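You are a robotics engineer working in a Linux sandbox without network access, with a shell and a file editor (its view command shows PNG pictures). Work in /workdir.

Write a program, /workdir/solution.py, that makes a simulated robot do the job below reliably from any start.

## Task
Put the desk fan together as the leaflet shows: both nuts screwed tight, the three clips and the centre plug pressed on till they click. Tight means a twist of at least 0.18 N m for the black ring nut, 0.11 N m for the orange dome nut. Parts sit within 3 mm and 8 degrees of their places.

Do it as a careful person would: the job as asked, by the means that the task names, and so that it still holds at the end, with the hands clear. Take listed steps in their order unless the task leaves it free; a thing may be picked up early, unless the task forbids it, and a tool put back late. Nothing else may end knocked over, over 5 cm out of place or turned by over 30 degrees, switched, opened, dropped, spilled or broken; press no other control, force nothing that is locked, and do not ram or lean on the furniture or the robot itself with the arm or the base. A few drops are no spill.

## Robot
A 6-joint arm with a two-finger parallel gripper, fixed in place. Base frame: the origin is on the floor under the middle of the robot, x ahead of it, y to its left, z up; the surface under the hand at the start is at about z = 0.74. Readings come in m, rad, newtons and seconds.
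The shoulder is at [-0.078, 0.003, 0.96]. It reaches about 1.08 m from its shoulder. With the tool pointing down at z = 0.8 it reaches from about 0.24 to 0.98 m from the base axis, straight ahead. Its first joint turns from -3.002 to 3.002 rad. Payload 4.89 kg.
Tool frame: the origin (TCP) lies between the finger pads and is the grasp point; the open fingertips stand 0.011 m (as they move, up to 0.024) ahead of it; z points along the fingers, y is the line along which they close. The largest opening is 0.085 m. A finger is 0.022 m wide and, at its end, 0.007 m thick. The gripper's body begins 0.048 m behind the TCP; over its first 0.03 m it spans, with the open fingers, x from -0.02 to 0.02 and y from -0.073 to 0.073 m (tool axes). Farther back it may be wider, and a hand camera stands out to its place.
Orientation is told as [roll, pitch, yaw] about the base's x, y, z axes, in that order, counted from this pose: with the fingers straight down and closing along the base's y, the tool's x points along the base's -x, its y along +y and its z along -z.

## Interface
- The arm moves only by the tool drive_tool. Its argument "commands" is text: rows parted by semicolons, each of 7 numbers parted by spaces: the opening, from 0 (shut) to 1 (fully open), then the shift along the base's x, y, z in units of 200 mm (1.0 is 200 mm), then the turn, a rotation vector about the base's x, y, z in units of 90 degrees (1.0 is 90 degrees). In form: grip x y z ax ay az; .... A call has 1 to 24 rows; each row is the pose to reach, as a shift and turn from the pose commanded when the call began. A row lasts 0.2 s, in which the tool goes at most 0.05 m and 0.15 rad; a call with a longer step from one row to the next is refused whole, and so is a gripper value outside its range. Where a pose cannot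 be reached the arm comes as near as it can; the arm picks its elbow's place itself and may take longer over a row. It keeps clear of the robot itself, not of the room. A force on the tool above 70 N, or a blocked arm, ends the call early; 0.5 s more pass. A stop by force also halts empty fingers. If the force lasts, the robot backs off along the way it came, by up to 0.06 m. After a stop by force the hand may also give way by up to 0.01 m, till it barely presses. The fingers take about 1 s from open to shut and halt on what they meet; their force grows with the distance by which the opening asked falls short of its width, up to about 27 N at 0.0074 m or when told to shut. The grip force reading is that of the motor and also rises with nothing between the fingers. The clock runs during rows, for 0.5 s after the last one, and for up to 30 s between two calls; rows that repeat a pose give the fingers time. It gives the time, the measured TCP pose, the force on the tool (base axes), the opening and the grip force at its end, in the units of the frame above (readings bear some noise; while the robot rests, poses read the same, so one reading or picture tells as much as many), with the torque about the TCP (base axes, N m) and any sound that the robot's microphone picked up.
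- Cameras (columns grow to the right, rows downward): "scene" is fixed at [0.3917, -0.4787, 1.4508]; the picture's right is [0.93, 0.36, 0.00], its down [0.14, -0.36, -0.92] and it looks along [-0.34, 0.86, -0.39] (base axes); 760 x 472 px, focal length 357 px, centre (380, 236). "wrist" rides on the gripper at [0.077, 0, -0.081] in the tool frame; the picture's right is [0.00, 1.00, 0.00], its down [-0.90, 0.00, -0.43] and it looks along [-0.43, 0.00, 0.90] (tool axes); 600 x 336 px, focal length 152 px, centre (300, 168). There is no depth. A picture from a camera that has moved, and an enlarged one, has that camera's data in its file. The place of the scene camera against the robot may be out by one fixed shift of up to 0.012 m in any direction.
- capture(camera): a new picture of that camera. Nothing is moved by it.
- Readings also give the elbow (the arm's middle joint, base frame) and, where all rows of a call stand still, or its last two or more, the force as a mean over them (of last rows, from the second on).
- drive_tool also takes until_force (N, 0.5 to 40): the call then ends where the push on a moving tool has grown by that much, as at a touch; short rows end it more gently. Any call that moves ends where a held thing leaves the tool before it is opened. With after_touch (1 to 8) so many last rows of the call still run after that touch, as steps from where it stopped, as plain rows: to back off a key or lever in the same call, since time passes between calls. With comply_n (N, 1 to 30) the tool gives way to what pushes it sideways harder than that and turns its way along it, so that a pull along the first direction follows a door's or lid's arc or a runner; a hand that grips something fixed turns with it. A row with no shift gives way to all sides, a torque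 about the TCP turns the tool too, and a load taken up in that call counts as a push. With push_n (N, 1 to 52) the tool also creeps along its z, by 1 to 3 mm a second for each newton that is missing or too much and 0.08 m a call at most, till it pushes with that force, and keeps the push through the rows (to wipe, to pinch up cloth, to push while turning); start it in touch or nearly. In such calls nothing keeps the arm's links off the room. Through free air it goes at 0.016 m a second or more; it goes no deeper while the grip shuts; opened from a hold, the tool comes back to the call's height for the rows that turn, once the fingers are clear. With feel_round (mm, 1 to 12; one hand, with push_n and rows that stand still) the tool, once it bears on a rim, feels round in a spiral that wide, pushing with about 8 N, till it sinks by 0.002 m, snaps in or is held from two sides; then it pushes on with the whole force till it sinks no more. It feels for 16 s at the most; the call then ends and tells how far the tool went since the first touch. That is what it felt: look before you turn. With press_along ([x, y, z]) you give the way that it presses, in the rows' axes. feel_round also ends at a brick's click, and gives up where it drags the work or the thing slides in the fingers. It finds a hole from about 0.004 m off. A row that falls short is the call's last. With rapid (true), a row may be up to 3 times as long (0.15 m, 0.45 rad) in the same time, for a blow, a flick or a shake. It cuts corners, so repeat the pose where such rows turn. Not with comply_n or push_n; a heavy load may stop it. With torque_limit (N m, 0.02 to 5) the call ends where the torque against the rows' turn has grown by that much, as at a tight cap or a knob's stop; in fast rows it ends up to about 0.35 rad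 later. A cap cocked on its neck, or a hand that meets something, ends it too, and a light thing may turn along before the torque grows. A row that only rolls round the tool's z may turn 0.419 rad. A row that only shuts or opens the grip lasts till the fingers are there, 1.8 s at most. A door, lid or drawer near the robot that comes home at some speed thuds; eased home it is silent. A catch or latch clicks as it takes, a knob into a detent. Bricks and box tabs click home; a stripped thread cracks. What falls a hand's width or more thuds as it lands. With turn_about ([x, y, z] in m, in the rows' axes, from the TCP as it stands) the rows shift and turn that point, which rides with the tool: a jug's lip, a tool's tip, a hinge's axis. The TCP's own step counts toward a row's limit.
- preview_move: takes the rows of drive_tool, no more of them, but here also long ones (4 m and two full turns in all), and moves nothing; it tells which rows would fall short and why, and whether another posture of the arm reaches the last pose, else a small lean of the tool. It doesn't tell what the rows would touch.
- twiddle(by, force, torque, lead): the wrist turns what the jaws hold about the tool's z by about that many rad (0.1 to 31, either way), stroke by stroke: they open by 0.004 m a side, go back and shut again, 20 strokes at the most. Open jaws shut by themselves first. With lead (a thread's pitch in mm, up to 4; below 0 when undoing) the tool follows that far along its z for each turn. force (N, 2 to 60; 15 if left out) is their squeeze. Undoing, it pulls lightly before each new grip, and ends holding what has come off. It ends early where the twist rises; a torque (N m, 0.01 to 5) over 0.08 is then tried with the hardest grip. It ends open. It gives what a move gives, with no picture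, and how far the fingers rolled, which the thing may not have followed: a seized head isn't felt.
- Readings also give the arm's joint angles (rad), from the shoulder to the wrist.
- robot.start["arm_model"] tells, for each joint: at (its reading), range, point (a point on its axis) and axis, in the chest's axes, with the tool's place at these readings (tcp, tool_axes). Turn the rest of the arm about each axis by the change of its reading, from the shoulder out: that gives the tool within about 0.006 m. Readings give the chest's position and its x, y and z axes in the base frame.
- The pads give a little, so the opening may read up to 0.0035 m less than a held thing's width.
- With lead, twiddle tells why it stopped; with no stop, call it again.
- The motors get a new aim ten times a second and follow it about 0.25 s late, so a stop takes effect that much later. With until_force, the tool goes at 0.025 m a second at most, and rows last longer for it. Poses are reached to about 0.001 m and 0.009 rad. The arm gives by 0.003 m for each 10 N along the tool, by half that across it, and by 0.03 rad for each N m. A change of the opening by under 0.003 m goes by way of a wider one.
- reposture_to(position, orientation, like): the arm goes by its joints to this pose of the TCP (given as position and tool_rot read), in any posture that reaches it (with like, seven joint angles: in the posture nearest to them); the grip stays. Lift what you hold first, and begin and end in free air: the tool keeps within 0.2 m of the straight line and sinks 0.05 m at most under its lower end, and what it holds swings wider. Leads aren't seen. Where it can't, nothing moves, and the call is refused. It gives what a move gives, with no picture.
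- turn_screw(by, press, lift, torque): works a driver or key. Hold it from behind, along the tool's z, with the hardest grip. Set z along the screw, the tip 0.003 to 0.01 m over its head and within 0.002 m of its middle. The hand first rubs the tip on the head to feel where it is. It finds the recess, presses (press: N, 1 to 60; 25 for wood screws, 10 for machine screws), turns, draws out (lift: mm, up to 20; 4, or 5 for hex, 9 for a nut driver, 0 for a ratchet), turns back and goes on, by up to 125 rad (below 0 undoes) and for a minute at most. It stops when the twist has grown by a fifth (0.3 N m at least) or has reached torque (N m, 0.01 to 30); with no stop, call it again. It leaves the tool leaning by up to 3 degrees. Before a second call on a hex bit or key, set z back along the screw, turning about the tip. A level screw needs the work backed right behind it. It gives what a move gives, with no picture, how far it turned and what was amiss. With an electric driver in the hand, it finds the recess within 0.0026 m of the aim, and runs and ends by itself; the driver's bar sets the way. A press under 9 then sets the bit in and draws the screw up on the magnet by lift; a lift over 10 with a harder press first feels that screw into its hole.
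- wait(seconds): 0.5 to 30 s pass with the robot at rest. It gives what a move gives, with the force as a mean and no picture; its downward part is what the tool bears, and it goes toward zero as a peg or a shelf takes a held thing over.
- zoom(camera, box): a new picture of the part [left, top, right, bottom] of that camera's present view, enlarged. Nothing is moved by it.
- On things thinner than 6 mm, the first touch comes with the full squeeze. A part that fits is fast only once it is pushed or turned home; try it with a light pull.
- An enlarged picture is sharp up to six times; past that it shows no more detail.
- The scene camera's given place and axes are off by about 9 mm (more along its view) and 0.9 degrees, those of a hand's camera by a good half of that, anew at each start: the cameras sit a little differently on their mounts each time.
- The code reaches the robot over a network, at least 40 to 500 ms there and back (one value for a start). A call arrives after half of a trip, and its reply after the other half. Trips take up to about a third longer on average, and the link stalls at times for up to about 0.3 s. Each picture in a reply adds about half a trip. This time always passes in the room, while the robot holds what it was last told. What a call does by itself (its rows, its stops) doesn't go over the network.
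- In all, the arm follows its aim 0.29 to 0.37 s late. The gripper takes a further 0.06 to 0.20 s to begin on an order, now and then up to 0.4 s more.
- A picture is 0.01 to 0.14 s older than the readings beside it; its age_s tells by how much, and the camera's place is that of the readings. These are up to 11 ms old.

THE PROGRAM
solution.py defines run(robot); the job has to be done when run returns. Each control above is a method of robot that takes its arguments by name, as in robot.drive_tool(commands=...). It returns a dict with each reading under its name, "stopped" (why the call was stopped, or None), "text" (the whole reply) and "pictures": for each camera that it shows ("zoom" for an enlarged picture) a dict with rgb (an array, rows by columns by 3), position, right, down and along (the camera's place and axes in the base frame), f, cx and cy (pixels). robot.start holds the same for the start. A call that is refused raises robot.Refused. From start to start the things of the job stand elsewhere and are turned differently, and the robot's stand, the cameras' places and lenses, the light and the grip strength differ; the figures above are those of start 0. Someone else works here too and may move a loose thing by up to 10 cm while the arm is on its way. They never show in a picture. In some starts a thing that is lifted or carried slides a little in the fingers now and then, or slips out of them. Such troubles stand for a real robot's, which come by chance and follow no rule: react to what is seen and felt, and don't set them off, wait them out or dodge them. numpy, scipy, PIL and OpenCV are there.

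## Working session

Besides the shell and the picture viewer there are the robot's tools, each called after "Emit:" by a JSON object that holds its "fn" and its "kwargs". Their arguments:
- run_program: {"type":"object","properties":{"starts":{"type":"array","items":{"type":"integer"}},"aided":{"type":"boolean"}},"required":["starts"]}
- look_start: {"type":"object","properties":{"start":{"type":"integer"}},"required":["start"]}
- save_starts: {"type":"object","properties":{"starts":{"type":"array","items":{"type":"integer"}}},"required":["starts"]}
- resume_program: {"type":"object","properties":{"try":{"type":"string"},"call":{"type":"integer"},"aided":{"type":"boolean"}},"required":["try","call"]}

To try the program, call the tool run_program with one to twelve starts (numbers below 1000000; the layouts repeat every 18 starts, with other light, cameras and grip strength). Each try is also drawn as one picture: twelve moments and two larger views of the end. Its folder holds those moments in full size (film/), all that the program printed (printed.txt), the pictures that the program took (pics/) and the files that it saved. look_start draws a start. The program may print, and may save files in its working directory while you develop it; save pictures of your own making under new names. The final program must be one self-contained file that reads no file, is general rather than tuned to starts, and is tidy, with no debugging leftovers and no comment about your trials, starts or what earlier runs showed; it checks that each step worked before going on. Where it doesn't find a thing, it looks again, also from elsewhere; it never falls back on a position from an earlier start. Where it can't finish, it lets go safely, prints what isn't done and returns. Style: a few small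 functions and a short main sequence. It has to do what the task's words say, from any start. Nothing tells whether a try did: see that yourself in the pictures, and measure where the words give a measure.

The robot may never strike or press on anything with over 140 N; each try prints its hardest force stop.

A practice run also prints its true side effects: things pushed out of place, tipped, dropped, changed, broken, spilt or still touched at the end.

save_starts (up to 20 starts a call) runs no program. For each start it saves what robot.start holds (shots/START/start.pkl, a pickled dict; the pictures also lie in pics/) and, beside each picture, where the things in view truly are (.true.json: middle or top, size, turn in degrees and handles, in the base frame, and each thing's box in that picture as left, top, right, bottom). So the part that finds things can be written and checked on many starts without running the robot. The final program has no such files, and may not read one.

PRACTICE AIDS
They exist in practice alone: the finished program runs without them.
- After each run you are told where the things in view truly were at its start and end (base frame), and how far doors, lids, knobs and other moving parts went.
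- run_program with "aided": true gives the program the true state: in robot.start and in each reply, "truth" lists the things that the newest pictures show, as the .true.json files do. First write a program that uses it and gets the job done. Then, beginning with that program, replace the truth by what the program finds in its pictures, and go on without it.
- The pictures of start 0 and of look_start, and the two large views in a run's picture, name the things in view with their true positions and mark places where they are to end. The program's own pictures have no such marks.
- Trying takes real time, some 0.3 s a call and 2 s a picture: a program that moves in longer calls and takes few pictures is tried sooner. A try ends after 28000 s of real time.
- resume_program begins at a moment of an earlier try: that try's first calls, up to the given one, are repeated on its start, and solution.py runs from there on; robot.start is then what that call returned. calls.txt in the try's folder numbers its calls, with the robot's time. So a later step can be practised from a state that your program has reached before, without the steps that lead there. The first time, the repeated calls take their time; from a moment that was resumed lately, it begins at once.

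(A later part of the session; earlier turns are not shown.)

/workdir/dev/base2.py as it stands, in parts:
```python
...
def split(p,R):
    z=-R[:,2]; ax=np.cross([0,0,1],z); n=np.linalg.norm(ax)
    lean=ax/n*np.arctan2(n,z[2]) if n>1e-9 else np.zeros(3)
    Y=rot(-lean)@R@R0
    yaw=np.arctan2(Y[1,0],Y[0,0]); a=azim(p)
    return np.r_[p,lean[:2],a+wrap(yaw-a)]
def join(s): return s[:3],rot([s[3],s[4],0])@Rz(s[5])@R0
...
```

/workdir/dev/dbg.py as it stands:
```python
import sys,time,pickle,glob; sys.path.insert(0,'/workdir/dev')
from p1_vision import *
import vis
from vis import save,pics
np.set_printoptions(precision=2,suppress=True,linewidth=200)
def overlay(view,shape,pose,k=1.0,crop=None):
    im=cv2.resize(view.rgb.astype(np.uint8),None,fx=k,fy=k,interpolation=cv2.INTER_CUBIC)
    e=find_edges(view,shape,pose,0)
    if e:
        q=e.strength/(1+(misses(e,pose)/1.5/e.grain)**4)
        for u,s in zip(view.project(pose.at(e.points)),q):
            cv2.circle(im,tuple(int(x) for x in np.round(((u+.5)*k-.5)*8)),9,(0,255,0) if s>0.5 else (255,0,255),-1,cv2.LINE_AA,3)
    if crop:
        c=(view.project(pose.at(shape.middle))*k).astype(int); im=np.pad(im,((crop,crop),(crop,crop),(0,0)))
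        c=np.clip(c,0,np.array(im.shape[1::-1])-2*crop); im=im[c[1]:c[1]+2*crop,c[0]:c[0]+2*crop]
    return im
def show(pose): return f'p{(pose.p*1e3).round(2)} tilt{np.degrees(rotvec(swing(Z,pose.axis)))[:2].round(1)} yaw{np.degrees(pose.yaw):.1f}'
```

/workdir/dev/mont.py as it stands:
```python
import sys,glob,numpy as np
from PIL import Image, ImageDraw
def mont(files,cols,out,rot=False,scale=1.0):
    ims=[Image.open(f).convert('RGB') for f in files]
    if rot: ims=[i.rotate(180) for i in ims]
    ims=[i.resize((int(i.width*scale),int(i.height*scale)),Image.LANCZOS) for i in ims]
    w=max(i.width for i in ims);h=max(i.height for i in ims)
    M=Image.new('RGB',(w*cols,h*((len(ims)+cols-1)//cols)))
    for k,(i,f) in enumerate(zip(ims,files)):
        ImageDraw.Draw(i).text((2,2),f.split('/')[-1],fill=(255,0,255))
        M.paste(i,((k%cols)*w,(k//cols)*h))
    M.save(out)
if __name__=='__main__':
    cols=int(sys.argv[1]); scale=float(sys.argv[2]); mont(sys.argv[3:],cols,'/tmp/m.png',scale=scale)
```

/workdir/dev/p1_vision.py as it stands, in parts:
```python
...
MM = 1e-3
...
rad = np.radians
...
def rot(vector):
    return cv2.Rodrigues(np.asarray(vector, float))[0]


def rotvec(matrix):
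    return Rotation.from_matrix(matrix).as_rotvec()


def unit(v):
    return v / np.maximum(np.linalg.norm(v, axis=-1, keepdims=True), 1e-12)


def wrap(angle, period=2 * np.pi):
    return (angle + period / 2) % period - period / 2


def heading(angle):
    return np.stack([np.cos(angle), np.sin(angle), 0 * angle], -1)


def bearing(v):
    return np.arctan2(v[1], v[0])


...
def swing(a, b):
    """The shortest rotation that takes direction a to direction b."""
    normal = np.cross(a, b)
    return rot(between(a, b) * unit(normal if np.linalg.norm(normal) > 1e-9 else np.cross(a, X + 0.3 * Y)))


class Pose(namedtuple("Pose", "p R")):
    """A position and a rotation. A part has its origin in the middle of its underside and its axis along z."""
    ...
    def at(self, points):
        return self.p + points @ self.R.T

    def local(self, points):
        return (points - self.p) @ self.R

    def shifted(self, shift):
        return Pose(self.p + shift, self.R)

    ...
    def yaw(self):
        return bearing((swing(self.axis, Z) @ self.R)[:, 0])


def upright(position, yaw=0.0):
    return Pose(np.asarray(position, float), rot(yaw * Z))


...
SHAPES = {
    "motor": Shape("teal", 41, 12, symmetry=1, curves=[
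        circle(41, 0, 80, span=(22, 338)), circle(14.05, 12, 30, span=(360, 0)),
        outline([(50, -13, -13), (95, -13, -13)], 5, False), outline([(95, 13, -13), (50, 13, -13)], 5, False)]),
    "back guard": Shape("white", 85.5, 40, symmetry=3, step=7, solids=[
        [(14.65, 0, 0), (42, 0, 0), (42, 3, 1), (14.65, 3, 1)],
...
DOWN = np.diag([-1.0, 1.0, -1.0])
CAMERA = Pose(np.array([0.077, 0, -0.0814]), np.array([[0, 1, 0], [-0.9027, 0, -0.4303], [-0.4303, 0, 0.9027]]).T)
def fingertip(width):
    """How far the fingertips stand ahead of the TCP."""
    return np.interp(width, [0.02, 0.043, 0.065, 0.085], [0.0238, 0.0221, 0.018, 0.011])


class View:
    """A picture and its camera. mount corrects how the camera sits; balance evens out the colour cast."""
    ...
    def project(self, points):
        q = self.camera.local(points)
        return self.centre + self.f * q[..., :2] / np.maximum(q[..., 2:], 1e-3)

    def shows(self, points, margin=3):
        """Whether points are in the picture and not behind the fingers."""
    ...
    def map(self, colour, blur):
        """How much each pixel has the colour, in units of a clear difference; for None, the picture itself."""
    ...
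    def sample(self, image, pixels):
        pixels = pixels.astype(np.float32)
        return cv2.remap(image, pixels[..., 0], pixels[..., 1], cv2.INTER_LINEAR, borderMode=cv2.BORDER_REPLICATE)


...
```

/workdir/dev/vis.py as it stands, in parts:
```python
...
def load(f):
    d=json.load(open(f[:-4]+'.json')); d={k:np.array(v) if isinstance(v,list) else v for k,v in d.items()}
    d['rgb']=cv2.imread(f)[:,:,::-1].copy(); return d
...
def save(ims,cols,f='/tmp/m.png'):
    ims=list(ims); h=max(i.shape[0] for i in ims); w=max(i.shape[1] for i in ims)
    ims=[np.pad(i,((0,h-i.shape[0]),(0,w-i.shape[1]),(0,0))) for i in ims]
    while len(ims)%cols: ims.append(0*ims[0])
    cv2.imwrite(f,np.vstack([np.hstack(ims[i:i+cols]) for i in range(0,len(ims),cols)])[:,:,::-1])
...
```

View /tmp/m.png

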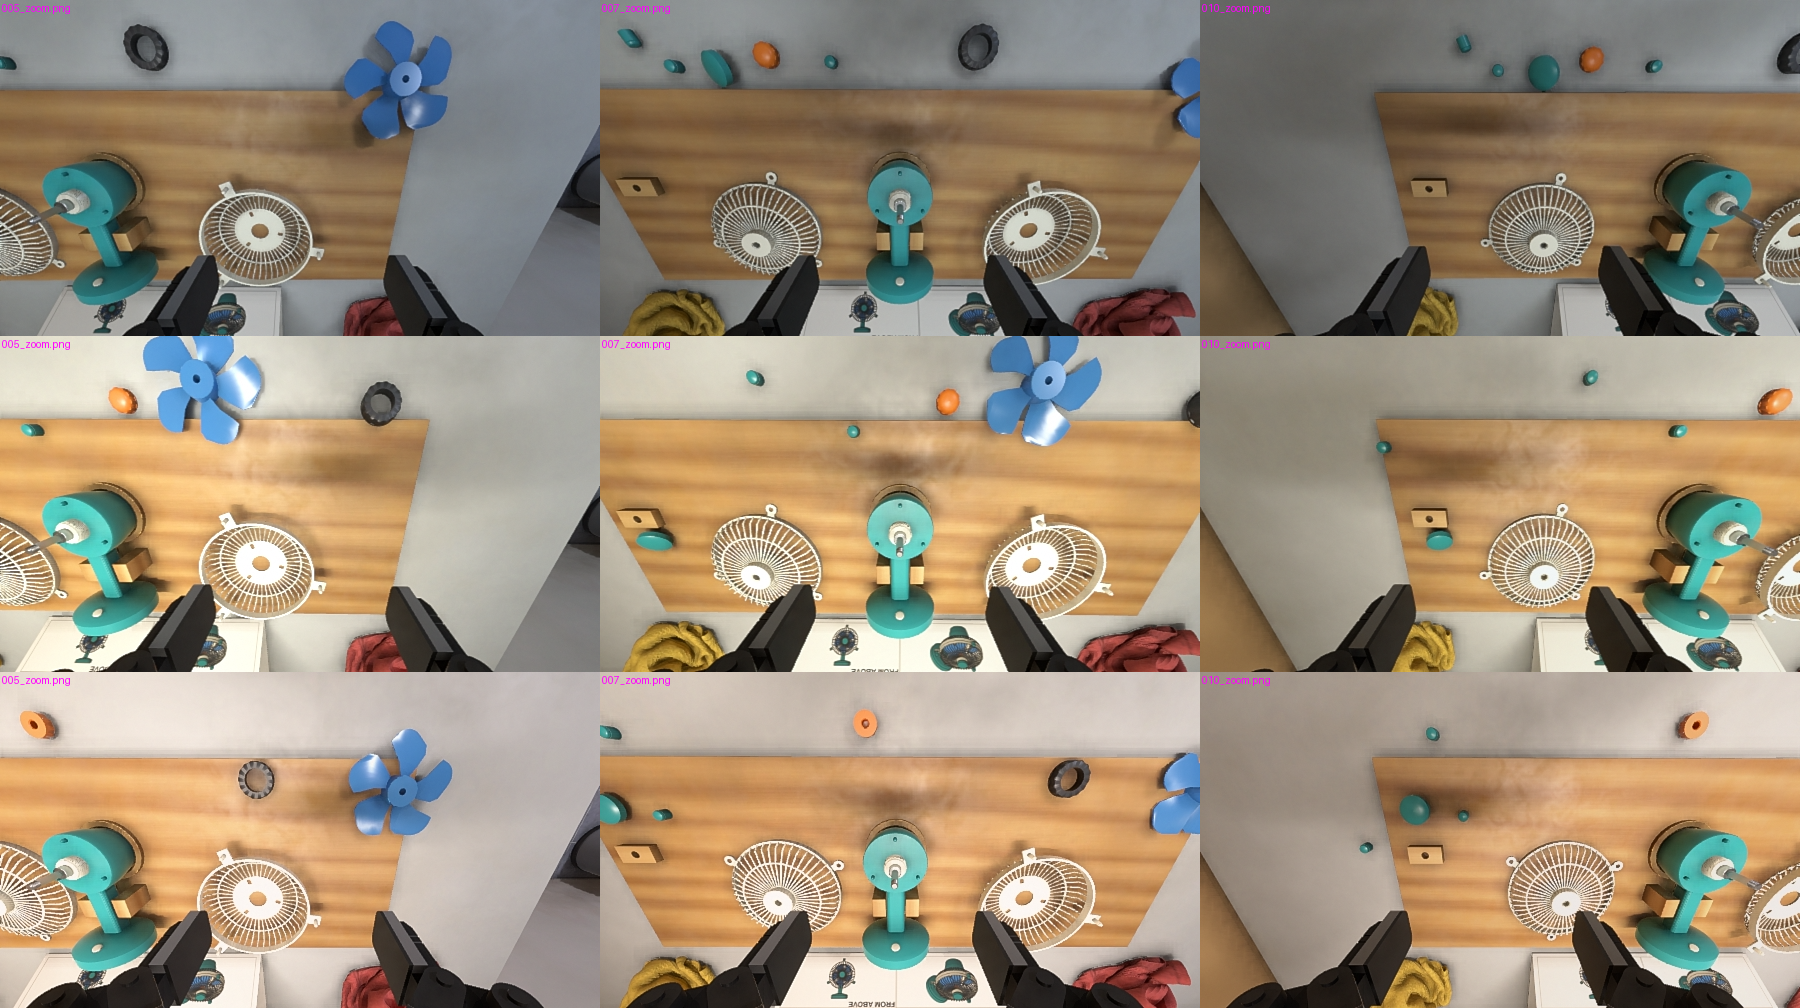

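```bash
cd /workdir/dev && cat > p2_arm.py <<'E'

# ---------------------------------------------------------------- the arm

SHOULDER = np.array([0.06, 0.0, 0.96])


def azimuth(point):
    """The angle of the first joint that puts the wrist over a point."""
    away = (point - SHOULDER)[:2]
    return bearing(away) - np.arcsin(0.134 / max(0.2, np.linalg.norm(away)))


def posture(tool):
    """How far the arm is stretched, how its last joint stands, and where the housing before the wrist is."""
    wrist = tool.at(-0.242 * Z)
    across = heading(azimuth(wrist) + np.pi / 2)
    out = unit(np.cross(tool.axis, across))
    housing = wrist - 0.1 * out
    stretch = np.linalg.norm(np.cross(housing - SHOULDER, across))
    return stretch, np.arctan2(tool.R[:, 1] @ out, -tool.R[:, 0] @ out), housing


def reachable(tool):
    stretch, roll, _ = posture(tool)
    return stretch < 0.8 and abs(roll) < 2.9


def drawn_in(tool):
    """The pose, moved toward the robot till it is within reach."""
    while posture(tool)[0] > 0.805:
        tool = tool.shifted(0.005 * unit(SHOULDER - tool.at(-0.242 * Z)))
    return tool


def hand(position, yaw, lean=np.zeros(3)):
    """A tool pose with the fingers down, then tipped by the rotation vector lean. The camera is opposite the yaw."""
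    return Pose(np.asarray(position, float), rot(lean) @ rot(yaw * Z) @ DOWN)


def coordinates(tool):
    """Position, lean and yaw of a tool pose, such that blending them keeps the last joint in its range."""
    lean, near = swing(Z, -tool.axis), azimuth(tool.at(-0.242 * Z)) - posture(tool)[1]
    return np.r_[tool.p, rotvec(lean)[:2], near + wrap(bearing((lean.T @ tool.R @ DOWN)[:, 0]) - near)]


def path(stations, step=0.045, turn=0.14):
    """Tool poses from the first station through the others, at most step metres and turn radians apart."""
    stations, poses = [coordinates(station) for station in stations], []
    for here, there in zip(stations, stations[1:]):
        count = int(max(np.linalg.norm((there - here)[:3]) / step, np.linalg.norm((there - here)[3:]) / turn)) + 1
        poses += [hand(c[:3], c[5], np.r_[c[3:5], 0]) for c in np.linspace(here, there, count + 1)[1:]]
    return poses


def gripper_balls(width):
    """Centres in the tool frame, and radii, of balls that outline the fingers, gripper, camera and wrist."""
    tip, balls = fingertip(width), []
    for back, half, outward in ((0, 11, (0, 7)), (9, 11, (9,)), (19, 11, (14,)), (33, 13, (19,)), (46, 19, (30,))):
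        balls += [(x * MM, side * (width / 2 + y * MM), tip - back * MM, 0)
                  for x in np.linspace(-half, half, 4) for y in outward for side in (1, -1)]
    balls += [(x, y, z, 0.012) for x in (-0.009, 0.009) for y in (-0.058, -0.03, 0.03, 0.058) for z in (-0.056, -0.075)]
    balls += [(0, 0, -z, radius) for z, radius in ((0.095, 0.04), (0.13, 0.042), (0.18, 0.045), (0.242, 0.06))]
    balls += [(0.08, y, -0.088, 0.024) for y in (-0.012, 0.012)]
    return np.array(balls)


class Arm:
    """Motion and pictures. Moves count from the measured pose, which takes out the arm's small errors."""

    def __init__(self, robot):
        self.robot, self.opening, self.mount, self.balance = robot, 1.0, np.zeros(6), np.zeros(3)
        self.note(robot.start)

    def note(self, reply):
        self.pose = Pose(np.array(reply["position"]), Rotation.from_euler("xyz", reply["tool_rot"]).as_matrix() @ DOWN)
        self.width, self.stopped, self.text = reply["gripper_width"], reply["stopped"], reply["text"]

    def rows(self, poses, **options):
        for first in range(0, len(poses), 24):
            origin = poses[first - 1] if first else self.pose
            rows = [np.r_[self.opening, (pose.p - origin.p) / 0.2, rotvec(pose.R @ origin.R.T) / (np.pi / 2)]
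                    for pose in poses[first:first + 24]]
            commands = "; ".join(" ".join(f"{x:.6f}" for x in row) for row in rows)
            self.note(self.robot.drive_tool(commands=commands, **options))
            if self.stopped:
                break

    def move(self, *goals, step=0.045, turn=0.14):
        self.rows(path([self.pose, *goals, goals[-1]], step, turn))

    def probe(self, goal, force, step=2 * MM):
        """Goes slowly toward the goal; tells whether a push of that force stopped it."""
        self.rows(path([self.pose, goal], step), until_force=force)
        return bool(self.stopped)

    def settle(self, goal, points, tolerance):
        """Corrects the pose till these points of the tool frame are where the goal puts them."""
        for _ in range(4):
            errors = goal.at(points) - self.pose.at(points)
            if np.linalg.norm(errors * [1, 1, 0.3], axis=1).max() < tolerance:
                break
            turned = self.pose.turned(rot(0.7 * rotvec(goal.R @ self.pose.R.T)), self.pose.at(points).mean(0))
            self.rows([turned.shifted(0.7 * errors.mean(0))])

    def set_opening(self, width):
        self.opening = np.interp(width, [0, 0.0165, 0.0431, 0.0852], [0, 0.2, 0.5, 1])

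    def fingers(self, width):
        self.set_opening(width)
        self.rows([self.pose])

    def look(self, point=None, size=None):
        """A picture of the wrist camera: all it sees, or enlarged on a thing of this size at this point."""
        if point is None:
            picture = self.robot.capture(camera="wrist")["pictures"]["wrist"]
        else:
            q = (self.pose @ CAMERA).local(point)
            half = np.clip(76 * size / q[2], 28, 167) * np.array([600 / 336, 1])
            middle = np.clip([300, 168] + 152 * q[:2] / q[2], half, [600, 336] - half)
            box = [float(x) for x in np.r_[middle - half, middle + half]]
            picture = self.robot.zoom(camera="wrist", box=box)["pictures"]["zoom"]
        return View(picture, self.mount, self.balance, self.width)
E
cat > p3_bench.py <<'E'

# ---------------------------------------------------------------- what is known of the bench

# grip_width and waist: where the fingers take it. rest, seat: its heights over the motor's face when it first bears
# and when it is home. entry: the height at which it begins to need aim. tiers: inner radius, outer radius and top.
Part = namedtuple("Part", "grip_width waist entry rest seat tiers")
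PARTS = {
    "back guard": Part(3, 31, 14.5, 0, 0, [(0, 55, 6), (55, 75, 18), (75, 86, 40)]),
    "ring nut": Part(44, 9, 14.5, 11, 3, [(0, 23, 14)]),
    "rotor": Part(38, 23.5, 59, 24.2, 24.2, [(0, 19, 26), (0, 69, 18)]),
    "dome nut": Part(28, 7.5, 59, 56.8, 50, [(0, 14, 17)]),
    "front guard": Part(43, 39.5, 55, 40, 40, [(0, 21.5, 44), (0, 72, 34), (0, 86, 20)]),
    "clip": Part(14.3, 8.5, 55, 44.6, 44.6, [(0, 7.5, 16)]),
    "plug": Part(39, 15, 83.5, 74.3, 74.3, [(0, 19.5, 22)]),
}
PARTS = {name: Part(*np.multiply(part[:5], MM), np.multiply(part.tiers, MM)) for name, part in PARTS.items()}
TABLE, BOARD, STUD = -0.074, -0.062, 0.0965

# An upright obstacle: a rectangle of half sides hx and hy about the pose, grown by outer and hollowed by inner.
Block = namedtuple("Block", "pose hx hy outer inner", defaults=(0, 0, 0, -1))


def box(frame, x, y, top):
    return Block(frame @ upright([np.mean(x), np.mean(y), top]), np.ptp(x) / 2, np.ptp(y) / 2)


def blocks_of(name, pose):
    blocks = [Block(upright(pose.at(top * Z)), 0, 0, outer, inner or -1) for inner, outer, top in PARTS[name].tiers]
    if name == "back guard":
        blocks += [Block(upright(pose.at(STUD * e + 0.055 * Z)), outer=0.009) for e in heading(rad([0, 120, 240]))]
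    return blocks


def gap(blocks, points):
    """How far each point is from the nearest block; negative inside."""
    nearest = np.full(points.shape[:-1], np.inf)
    for block in blocks:
        x, y, z = np.moveaxis(block.pose.local(points), -1, 0)
        x, y = np.abs(x) - block.hx, np.abs(y) - block.hy
        aside = np.hypot(np.maximum(x, 0), np.maximum(y, 0)) + np.minimum(np.maximum(x, y), 0)
        nearest = np.minimum(nearest, np.maximum(np.maximum(aside - block.outer, block.inner - aside), z))
    return nearest


def room(blocks, tools, balls):
    """For each tool pose, the least distance between the blocks and the balls that the tool carries."""
    points = np.array([tool.at(balls[:, :3]) for tool in tools])
    return (gap(blocks, points) - balls[:, 3]).min(1)


def band_mean(level, seen, inner, outer):
    """The mean of a map over a ring (radii in cells) about each cell, and the share of the ring that was seen."""
    distance = np.hypot(*np.mgrid[-int(outer):int(outer) + 1, -int(outer):int(outer) + 1])
    kernel = ((distance >= inner) & (distance <= outer)).astype(np.float32)
    total, share = (cv2.filter2D(m.astype(np.float32), -1, kernel / kernel.sum(), borderType=cv2.BORDER_CONSTANT)
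                    for m in (level * seen, seen))
    return total / np.maximum(share, 1e-3), share


# The ring that a thing fills with its colour, and rings that it leaves free (radii in millimetres).
LOOKS = {"motor": [(18, 38), (50, 66)], "back guard": [(50, 78), (98, 118), (20, 36)], "ring nut": [(14, 22), (28, 36)],
         "rotor": [(0, 58), (76, 90)], "dome nut": [(0, 11), (20, 28)], "front guard": [(26, 74), (98, 118)],
         "clip": [(0, 5), (13, 19)], "plug": [(0, 16), (27, 35)]}
Spot = namedtuple("Spot", "strength p")


def find_spots(view, name, grid, seen):
    """Places on a grid of points where the picture looks like the thing, and the cells where that could be told."""
    cell, colour, pixels = np.linalg.norm((grid[0, 1] - grid[0, 0])[:2]) / MM, SHAPES[name].colour, view.project(grid)
    level = view.sample(view.map(colour, 0.6), pixels)
    if colour == "white":
        level = 5 * np.abs(level - cv2.GaussianBlur(level, (0, 0), 4 / cell))
    (filled, share), *free = (band_mean(level, seen, inner / cell, outer / cell) for inner, outer in LOOKS[name])
    told = (share > (0.6 if LOOKS[name][0][1] > 50 else 0.9)) & (free[0][1] > 0.4)
    heat, spots = np.where(told, filled - np.mean([mean for mean, _ in free], 0), 0), []
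    while len(spots) < 6 and heat.max() > 0.3:
        best = np.unravel_index(heat.argmax(), heat.shape)
        spots.append(Spot(heat[best], grid[best]))
        heat[np.linalg.norm(grid - grid[best], axis=2) < 2.2 * SHAPES[name].radius] = 0
    return spots, told


class Bench:
    """The board, the fan as far as it is built, and where loose parts were last seen."""

    def __init__(self, fan):
        self.board = self.fan = fan
        self.built, self.spots = [], {name: [] for name in PARTS}

    def floor(self):
        return [box(self.board, (-2, 2), (-2, 2), TABLE), box(self.board, (-0.125, 0.195), (-0.44, 0.44), BOARD)]

    def body(self):
        discs = [Block(self.fan @ upright(top * Z), outer=radius)
                 for radius, top in ((0.054, -0.05), (0.046, 0), (0.014, 0.015), (0.005, 0.059))]
        return discs + [box(self.fan, (0.04, 0.115), (-0.042, 0.042), -0.008),
                        box(self.fan, (0.115, 0.143), (-0.053, 0.053), 0.043)]

    def fixed(self):
        """All that stands on or behind the board and stays: the fan, a wooden block, the leaflet, cloths, the wall."""
        around = [((-0.016, 0.016), (-0.4, -0.36), BOARD + 0.013), ((0.21, 0.4), (-0.2, 0.2), 0.195),
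                  ((0.21, 0.4), (-0.7, 0.7), 0), ((0.4, 1), (-2, 2), 2)]
        return self.body() + [box(self.board, *a) for a in around] + [b for part in self.built for b in blocks_of(*part)]

    def wanted(self, name):
        return (3 if name == "clip" else 1) - [built for built, _ in self.built].count(name)

    def loose(self, but, near):
        """The loose parts as obstacles, without the one of that name which is nearest to a point."""
        blocks = []
        for name in PARTS:
            spots = sorted(self.spots[name][:self.wanted(name)], key=lambda spot: np.linalg.norm(spot.p - near))
            for spot in spots[name == but:]:
                blocks += blocks_of(name, upright(spot.p - SHAPES[name].middle + 3 * MM * Z))
        return blocks

    def ground(self, points):
        """The points, brought down on to the table, the board or the fan."""
        points = np.array(points, float)
        points[..., 2] = self.board.p[2] + TABLE
        for block in self.floor()[1:] + [b for part in self.built for b in blocks_of(*part)]:
            points[..., 2] = np.where(gap([block], points) < 0, block.pose.p[2], points[..., 2])
        return points

    def hidden(self, view, points, blocks):
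        rise = (view.camera.p - points) / (view.camera.p - points)[..., 2:]
        return np.any([gap(blocks, points + height * rise) < 0.006 for height in np.arange(0, 0.15, 0.015)], 0)

    def update(self, view):
        """Replaces the spots in the part of the bench that a wide picture shows well."""
        x, y = np.mgrid[-0.4:0.27:0.002, -0.7:0.7:0.002]
        ground = self.ground(self.board.at(np.stack([x, y, 0 * x], -1)))
        steep = unit(view.camera.p - ground)[..., 2] > 0.62
        steep[steep] = ~self.hidden(view, ground[steep], self.body() + [box(self.board, (0.215, 1), (-2, 2), -0.06)])
        for name in filter(self.wanted, reversed(PARTS)):
            grid, seen = ground + SHAPES[name].middle, steep.copy()
            seen[seen] = view.shows(grid[seen])
            seen = cv2.erode(seen.astype(np.uint8), np.ones((5, 5), np.uint8)) > 0
            spots, told = find_spots(view, name, grid, seen)
            told = cv2.erode(told.astype(np.uint8), np.ones((5, 5), np.uint8)) > 0
            spots = [spot for spot in spots if told.flat[np.linalg.norm(grid - spot.p, axis=2).argmin()]] + [
                spot for spot in self.spots[name] if not told.flat[np.linalg.norm(grid - spot.p, axis=2).argmin()]]
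            self.spots[name] = self.distinct(name, spots)

    def distinct(self, name, spots):
        """The spots, strongest first, without those that repeat another or are a thing of the same colour."""
        alike = [(pose.p, other) for other, pose in self.built if SHAPES[other].colour == SHAPES[name].colour]
        alike += [(spot.p, "plug") for spot in self.spots["plug"][:1] if name == "clip"]
        kept = []
        for spot in sorted(spots, key=lambda spot: -spot.strength):
            if all(np.linalg.norm((spot.p - p)[:2]) > SHAPES[other].radius + 0.006 for p, other in alike):
                kept.append(spot)
                alike.append((spot.p, name))
        return kept
E
cat > dbg2.py <<'E'
import sys,time,pickle,glob; sys.path.insert(0,'/workdir/dev')
import os
exec(''.join(open('/workdir/dev/'+f).read() for f in ('p1_vision.py','p2_arm.py','p3_bench.py','p4_job.py') if os.path.exists('/workdir/dev/'+f)))
import vis
from vis import save,pics
exec(open('/workdir/dev/dbg.py').read().split('from vis import save,pics')[1])
LAY=pickle.load(open('/workdir/dev/layouts.pkl','rb'))
def short(n): return next((k for k in ('back guard','front guard','rotor','ring nut','dome nut','clip','plug') if k in n),None)
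E
cat > t4.py <<'E'
from dbg2 import *
for s in range(18,36):
    d=glob.glob(f'/workdir/runs/00[56]_start{s}')[0]; l=LAY[s%18]; T=pickle.load(open(d+'/truth.pkl','rb'))
    b=Bench(upright(np.r_[T['M'][:2],0.814],T['yaw']+np.pi/2)); t=time.time()
    for f in sorted(glob.glob(d+'/pics/*zoom.png')): b.update(View(vis.load(f),width=0.085))
    out=f'{s} {time.time()-t:.1f}s '
    for n in PARTS:
        tr=[np.array(t['centre']) for L in T['log'] for t in L if short(t['name'])==n]
        out+=f'| {n[:5]} '+' '.join('%.1f(%d)'%(sp.strength,min(99,min(np.linalg.norm((sp.p-c)[:2]) for c in tr)*1e3)) for sp in b.spots[n][:b.wanted(n)+1])
    print(out)
E
python3 t4.py
```

```text
18 10.2s | back  2.3(99) 2.1(3)| ring  1.7(0) 0.8(99)| rotor 1.6(7)| dome  3.8(1) 1.1(99)| front 2.2(17) 2.1(99)| clip 2.2(1) 2.2(1) 2.0(7)| plug 2.2(2) 0.5(99)
19 9.5s | back  1.8(99) 1.6(1)| ring  2.6(9) 0.8(99)| rotor 1.8(12)| dome  3.1(8) 0.9(99)| front 1.9(99) 1.8(9)| clip 2.2(8) 2.2(6) 2.2(9)| plug 2.3(8) 0.5(99)
20 8.3s | back  2.4(99) 2.0(12)| ring  2.5(10) 1.0(99)| rotor 1.7(15)| dome  3.2(9) 1.1(99)| front 2.3(18) 2.1(99)| clip 2.3(7) 2.3(7) 2.2(6)| plug 2.3(8) 0.5(99)
21 7.2s | back  1.6(99) 1.6(7)| ring  3.0(6) 0.7(99)| rotor 1.7(2)| dome  2.6(1) 0.9(99)| front 1.4(30) 1.4(99)| clip 2.2(0) 2.1(0) 1.9(1)| plug 2.3(0) 0.4(99)
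22 7.4s | back  1.9(6) 1.9(99)| ring  2.2(4) 0.8(99)| rotor 1.7(11)| dome  3.2(1) 0.6(99)| front 1.8(5) 1.8(99)| clip 2.3(1) 2.3(1) 2.1(3) 0.4(99)| plug 2.2(3) 0.8(99)
23 8.7s | back  2.3(99) 1.9(11)| ring  2.7(8) 1.1(99)| rotor 1.8(18)| dome  2.7(4) 1.0(99)| front 2.2(21) 1.8(99)| clip 2.3(22) 2.2(4) 2.2(5)| plug 2.2(10) 0.7(99)
24 9.0s | back  2.3(13) 2.2(99)| ring  3.0(14) 0.8(99)| rotor 1.6(16)| dome  1.5(99) 1.0(99)| front 2.4(99) 2.2(20)| clip 2.1(3) 2.1(8) 2.0(12) 0.6(99)| plug 2.2(13) 0.5(99)
25 9.2s | back  1.9(99) 1.9(8)| ring  2.6(7) 1.0(99)| rotor 1.7(2)| dome  2.6(11) 1.0(99)| front 1.8(13) 1.8(99)| clip 2.3(6) 2.3(8) 2.1(5)| plug 2.3(7) 0.8(99)
26 9.8s | back  1.9(99) 1.8(9)| ring  2.9(10) 1.0(99)| rotor 1.6(3)| dome  2.3(10) 1.1(99)| front 1.8(28) 1.7(99)| clip 2.2(4) 2.2(5) 2.0(6) 0.3(99)| plug 2.2(5) 0.6(99)
27 10.3s | back  2.2(99) 1.9(8)| ring  2.8(5) 0.8(99)| rotor 1.7(5)| dome  0.8(99) 0.8(99)| front 2.1(20) 2.0(99)| clip 2.2(1) 2.1(2) 2.1(1) 0.6(99)| plug 2.2(3) 0.5(99)
28 10.5s | back  2.2(6) 1.9(99)| ring  2.3(12) 1.2(99)| rotor 1.7(13)| dome  2.6(7) 1.2(99)| front 2.1(22) 2.0(99)| clip 2.3(10) 2.2(19) 2.1(15)| plug 2.2(11) 0.5(99)
29 10.1s | back  1.6(99) 1.5(10)| ring  3.0(11) 0.8(99)| rotor 1.7(16)| dome  3.1(8) 0.6(99)| front 1.4(22) 1.2(99)| clip 2.3(2) 2.3(2) 2.2(4) 0.6(99)| plug 2.3(3) 0.6(99)
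30 10.7s | back  1.8(4) 1.7(99)| ring  3.2(7) 0.9(99)| rotor 1.6(8)| dome  0.8(99) 0.8(99)| front 1.8(13) 1.6(99)| clip 2.3(4) 2.3(1) 2.2(4)| plug 2.3(3) 0.7(99)
31 11.1s | back  1.9(4) 1.7(99)| ring  2.5(5) 1.3(99)| rotor 1.6(13)| dome  2.7(3) 0.8(99)| front 1.7(99) 1.6(10)| clip 2.2(7) 2.1(6) 2.1(11) 0.5(99)| plug 2.3(3) 0.7(99)
32 10.0s | back  1.9(99) 1.6(5)| ring  2.4(6) 0.6(99)| rotor 1.8(12)| dome  3.5(8) 0.7(99)| front 1.7(1) 1.6(99)| clip 2.3(8) 2.2(7) 2.2(7) 0.4(99)| plug 2.3(6) 0.7(99)
33 9.5s | back  1.7(99) 1.6(7)| ring  2.6(13) 0.8(99)| rotor 1.7(12)| dome  3.5(5) 0.9(99)| front 1.9(20) 1.5(99)| clip 2.3(5) 2.3(6) 2.0(6) 0.5(99)| plug 2.2(11) 0.5(99)
34 9.5s | back  1.2(4) 1.0(99)| ring  2.0(0) 0.6(99)| rotor 1.6(8)| dome  2.7(1) 0.8(83)| front 1.1(99) 1.0(15)| clip 2.3(2) 2.1(6) 1.8(1) 0.4(99)| plug 2.3(2) 0.5(99)
35 9.2s | back  2.2(99) 2.0(13)| ring  2.3(9) 1.0(99)| rotor 1.6(17)| dome  1.6(15) 1.3(99)| front 2.0(25) 1.9(99)| clip 2.2(12) 2.1(13) 2.0(5) 0.4(99)| plug 2.3(11) 0.5(99)
```

```bash
cd /workdir/dev && python3 - <<'E'
from dbg2 import *
ims=[]
for s in (24,27,30,35,26,18,34):
    d=glob.glob(f'/workdir/runs/00[56]_start{s}')[0]; T=pickle.load(open(d+'/truth.pkl','rb'))
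    c=[np.array(t['centre']) for L in T['log'] for t in L if short(t['name'])=='dome nut'][0]
    print(s,upright(T['M'],T['yaw']+np.pi/2).local(c))
    for f in sorted(glob.glob(d+'/pics/*zoom.png')):
        v=View(vis.load(f)); u=v.project(c).astype(int)
        if v.shows(c[None],20)[0]:
            cr=v.rgb[u[1]-20:u[1]+20,u[0]-20:u[0]+20]; ims.append(cv2.resize(cr.astype(np.uint8),None,fx=5,fy=5,interpolation=cv2.INTER_NEAREST))
            print('   dome',np.median(cr[17:24,17:24],(0,1)),'bg',np.median(cr[:4],(0,1)),'motor',v.rgb[tuple(v.project(T['M']+[0.028,0,0.814]).astype(int)[::-1].clip(0,335))])
save(ims,7)
E
```

```text
24 [-0.11  0.08  0.76]
   dome [252. 152.  75.] bg [190.  172.  153.5] motor [255. 255. 227.]
   dome [229. 114.  41.] bg [154.5 141.  126. ] motor [106. 175. 161.]
   dome [122.  54.   9.] bg [201.5 184.  167. ] motor [127.  89.  63.]
27 [ 0.17 -0.08  0.76]
   dome [ 72. 131. 120.] bg [242.5 194.  123. ] motor [ 82. 203. 198.]
   dome [244. 172. 103.] bg [229. 177. 112.] motor [109. 195. 189.]
   dome [49. 40. 31.] bg [54. 42. 34.] motor [255. 255. 247.]
30 [ 0.18 -0.03  0.76]
   dome [ 51. 127. 124.] bg [41.  68.  60.5] motor [ 80. 193. 192.]
   dome [ 61. 133. 128.] bg [ 75.  126.5  89. ] motor [115. 203. 202.]
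   dome [85. 80. 75.] bg [51. 61. 41.] motor [255. 249. 232.]
35 [ 0.11 -0.35  0.76]
   dome [255. 159.  84.] bg [225. 161.  91.] motor [121. 204. 188.]
   dome [255. 158.  71.] bg [245.  179.5 110.5] motor [185. 133.  92.]
26 [-0.16 -0.04  0.75]
   dome [251. 180. 106.] bg [225. 210. 197.] motor [113. 112. 100.]
   dome [252. 165. 104.] bg [196. 180. 170.] motor [118. 197. 187.]
   dome [169.  83.  35.] bg [206.5 191.  179. ] motor [220. 196. 173.]
18 [-0.17 -0.25  0.75]
   dome [246. 140.  73.] bg [174.5 164.  157. ] motor [103. 181. 176.]
   dome [188.  97.  48.] bg [129. 120. 114.] motor [255. 251. 237.]
34 [-0.08 -0.42  0.76]
   dome [209. 111.  53.] bg [152. 110.  72.] motor [155. 118.  83.]
```

View /tmp/m.png

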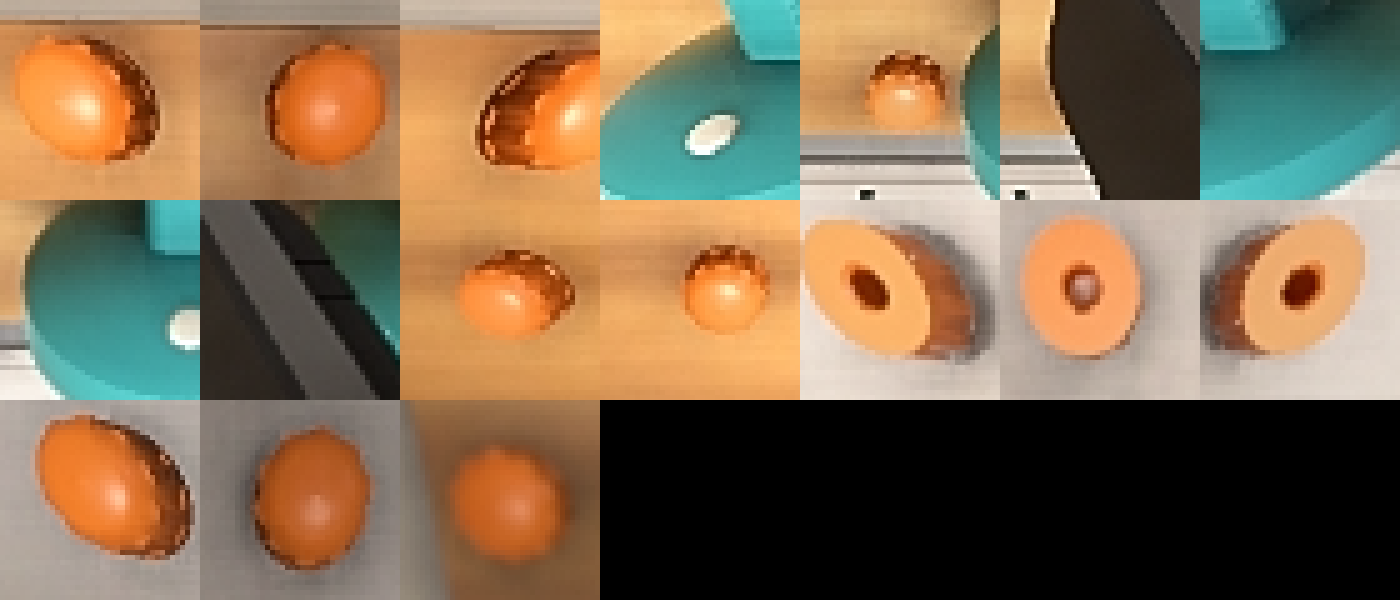

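```bash
cd /workdir/dev && python3 - <<'E'
from dbg2 import *
for s,l in LAY.items():
    F=upright(np.r_[l['M'][:2],0.814],(rad(l['yaw']) if abs(l['yaw'])>3.2 else l['yaw'])+np.pi/2); out=[]
    for t in l['things']:
        q=F.local(np.array(t['centre'])); n=short(t['name'])
        if n and 'guard' not in n and (q[0]>0.1 or np.hypot(*q[:2])<0.15): out.append(f"{n}{(q[:2]*1e3).round().astype(int)}")
        if not n and s in(0,12): print('   ',t['name'],q,t['size'],t.get('foot_top_z'))
    print(s,*out)
for s in range(18,36,2):
    d=glob.glob(f'/workdir/runs/00[56]_start{s}')[0]; T=pickle.load(open(d+'/truth.pkl','rb'))
    b=Bench(upright(np.r_[T['M'][:2],0.814],T['yaw']+np.pi/2)); out=''
    for i,n in ((0,'back guard'),(2,'front guard')):
        v=View(vis.load(sorted(glob.glob(d+'/pics/*zoom.png'))[i]),width=0.085)
        c=[np.array(t['centre']) for L in T['log'] for t in L if short(t['name'])==n][0]
        x,y=np.mgrid[-0.15:0.15:0.002,-0.15:0.15:0.002]; g=np.stack([x+c[0],y+c[1],0*x+0.762],-1); seen=v.shows(g)
        lv=v.sample(v.map('white',0.6),v.project(g)); e=5*np.abs(lv-cv2.GaussianBlur(lv,(0,0),2))
        er=cv2.erode(lv,np.ones((5,5),np.uint8)); o=band_mean(er,seen,9,18)[0]-band_mean(er,seen,25,38)[0]
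        out+=f' {n} {o[60:90,60:90].max():.2f}'
    print(s,out)
E
cd ..; python3 dev/mont.py 2 1 runs/006_start30/pics/*zoom.png runs/006_start30/pics/000_scene.png
```

```text
    fan body [ 0.05  0.   -0.  ] [0.104, 0.184, 0.121] [0.752, 0.873]
    fan kit board [ 0.04  0.   -0.04] [0.88, 0.32, 0.064] [0.74, 0.804]
    fan leaflet [0.31 0.   0.06] [0.42, 0.193, 0.265] [0.74, 1.005]
0 ring nut[-102   83] clip[  59 -105]
1 clip[-84 -74]
2 clip[-108  -22]
3 clip[  -5 -123]
4
5 clip[-78  60]
6 ring nut[-137  -24] dome nut[-107   76]
7 dome nut[-95 -58]
8
9 dome nut[170 -81] clip[-92 -15] clip[-18 -80]
10 dome nut[-112   54] clip[-97  14] clip[-87 -29]
11 ring nut[-112   -8]
    fan body [ 0.05  0.   -0.  ] [0.104, 0.184, 0.121] [0.752, 0.873]
    fan kit board [ 0.04  0.   -0.04] [0.88, 0.32, 0.064] [0.74, 0.804]
    fan leaflet [0.31 0.   0.06] [0.42, 0.193, 0.265] [0.74, 1.005]
12 ring nut[-105   65] dome nut[178 -31]
13 clip[-112  -59]
14
15 ring nut[-118  -59]
16
17 dome nut[ 106 -352] clip[-101  -11]
18  back guard 3.24 front guard 1.71
20  back guard 3.41 front guard 2.10
22  back guard 3.08 front guard 1.44
24  back guard 3.35 front guard 1.62
26  back guard 2.71 front guard 1.94
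28  back guard 3.24 front guard 1.60
30  back guard 2.81 front guard 1.40
32  back guard 2.95 front guard 1.36
34  back guard 2.36 front guard 1.16
```

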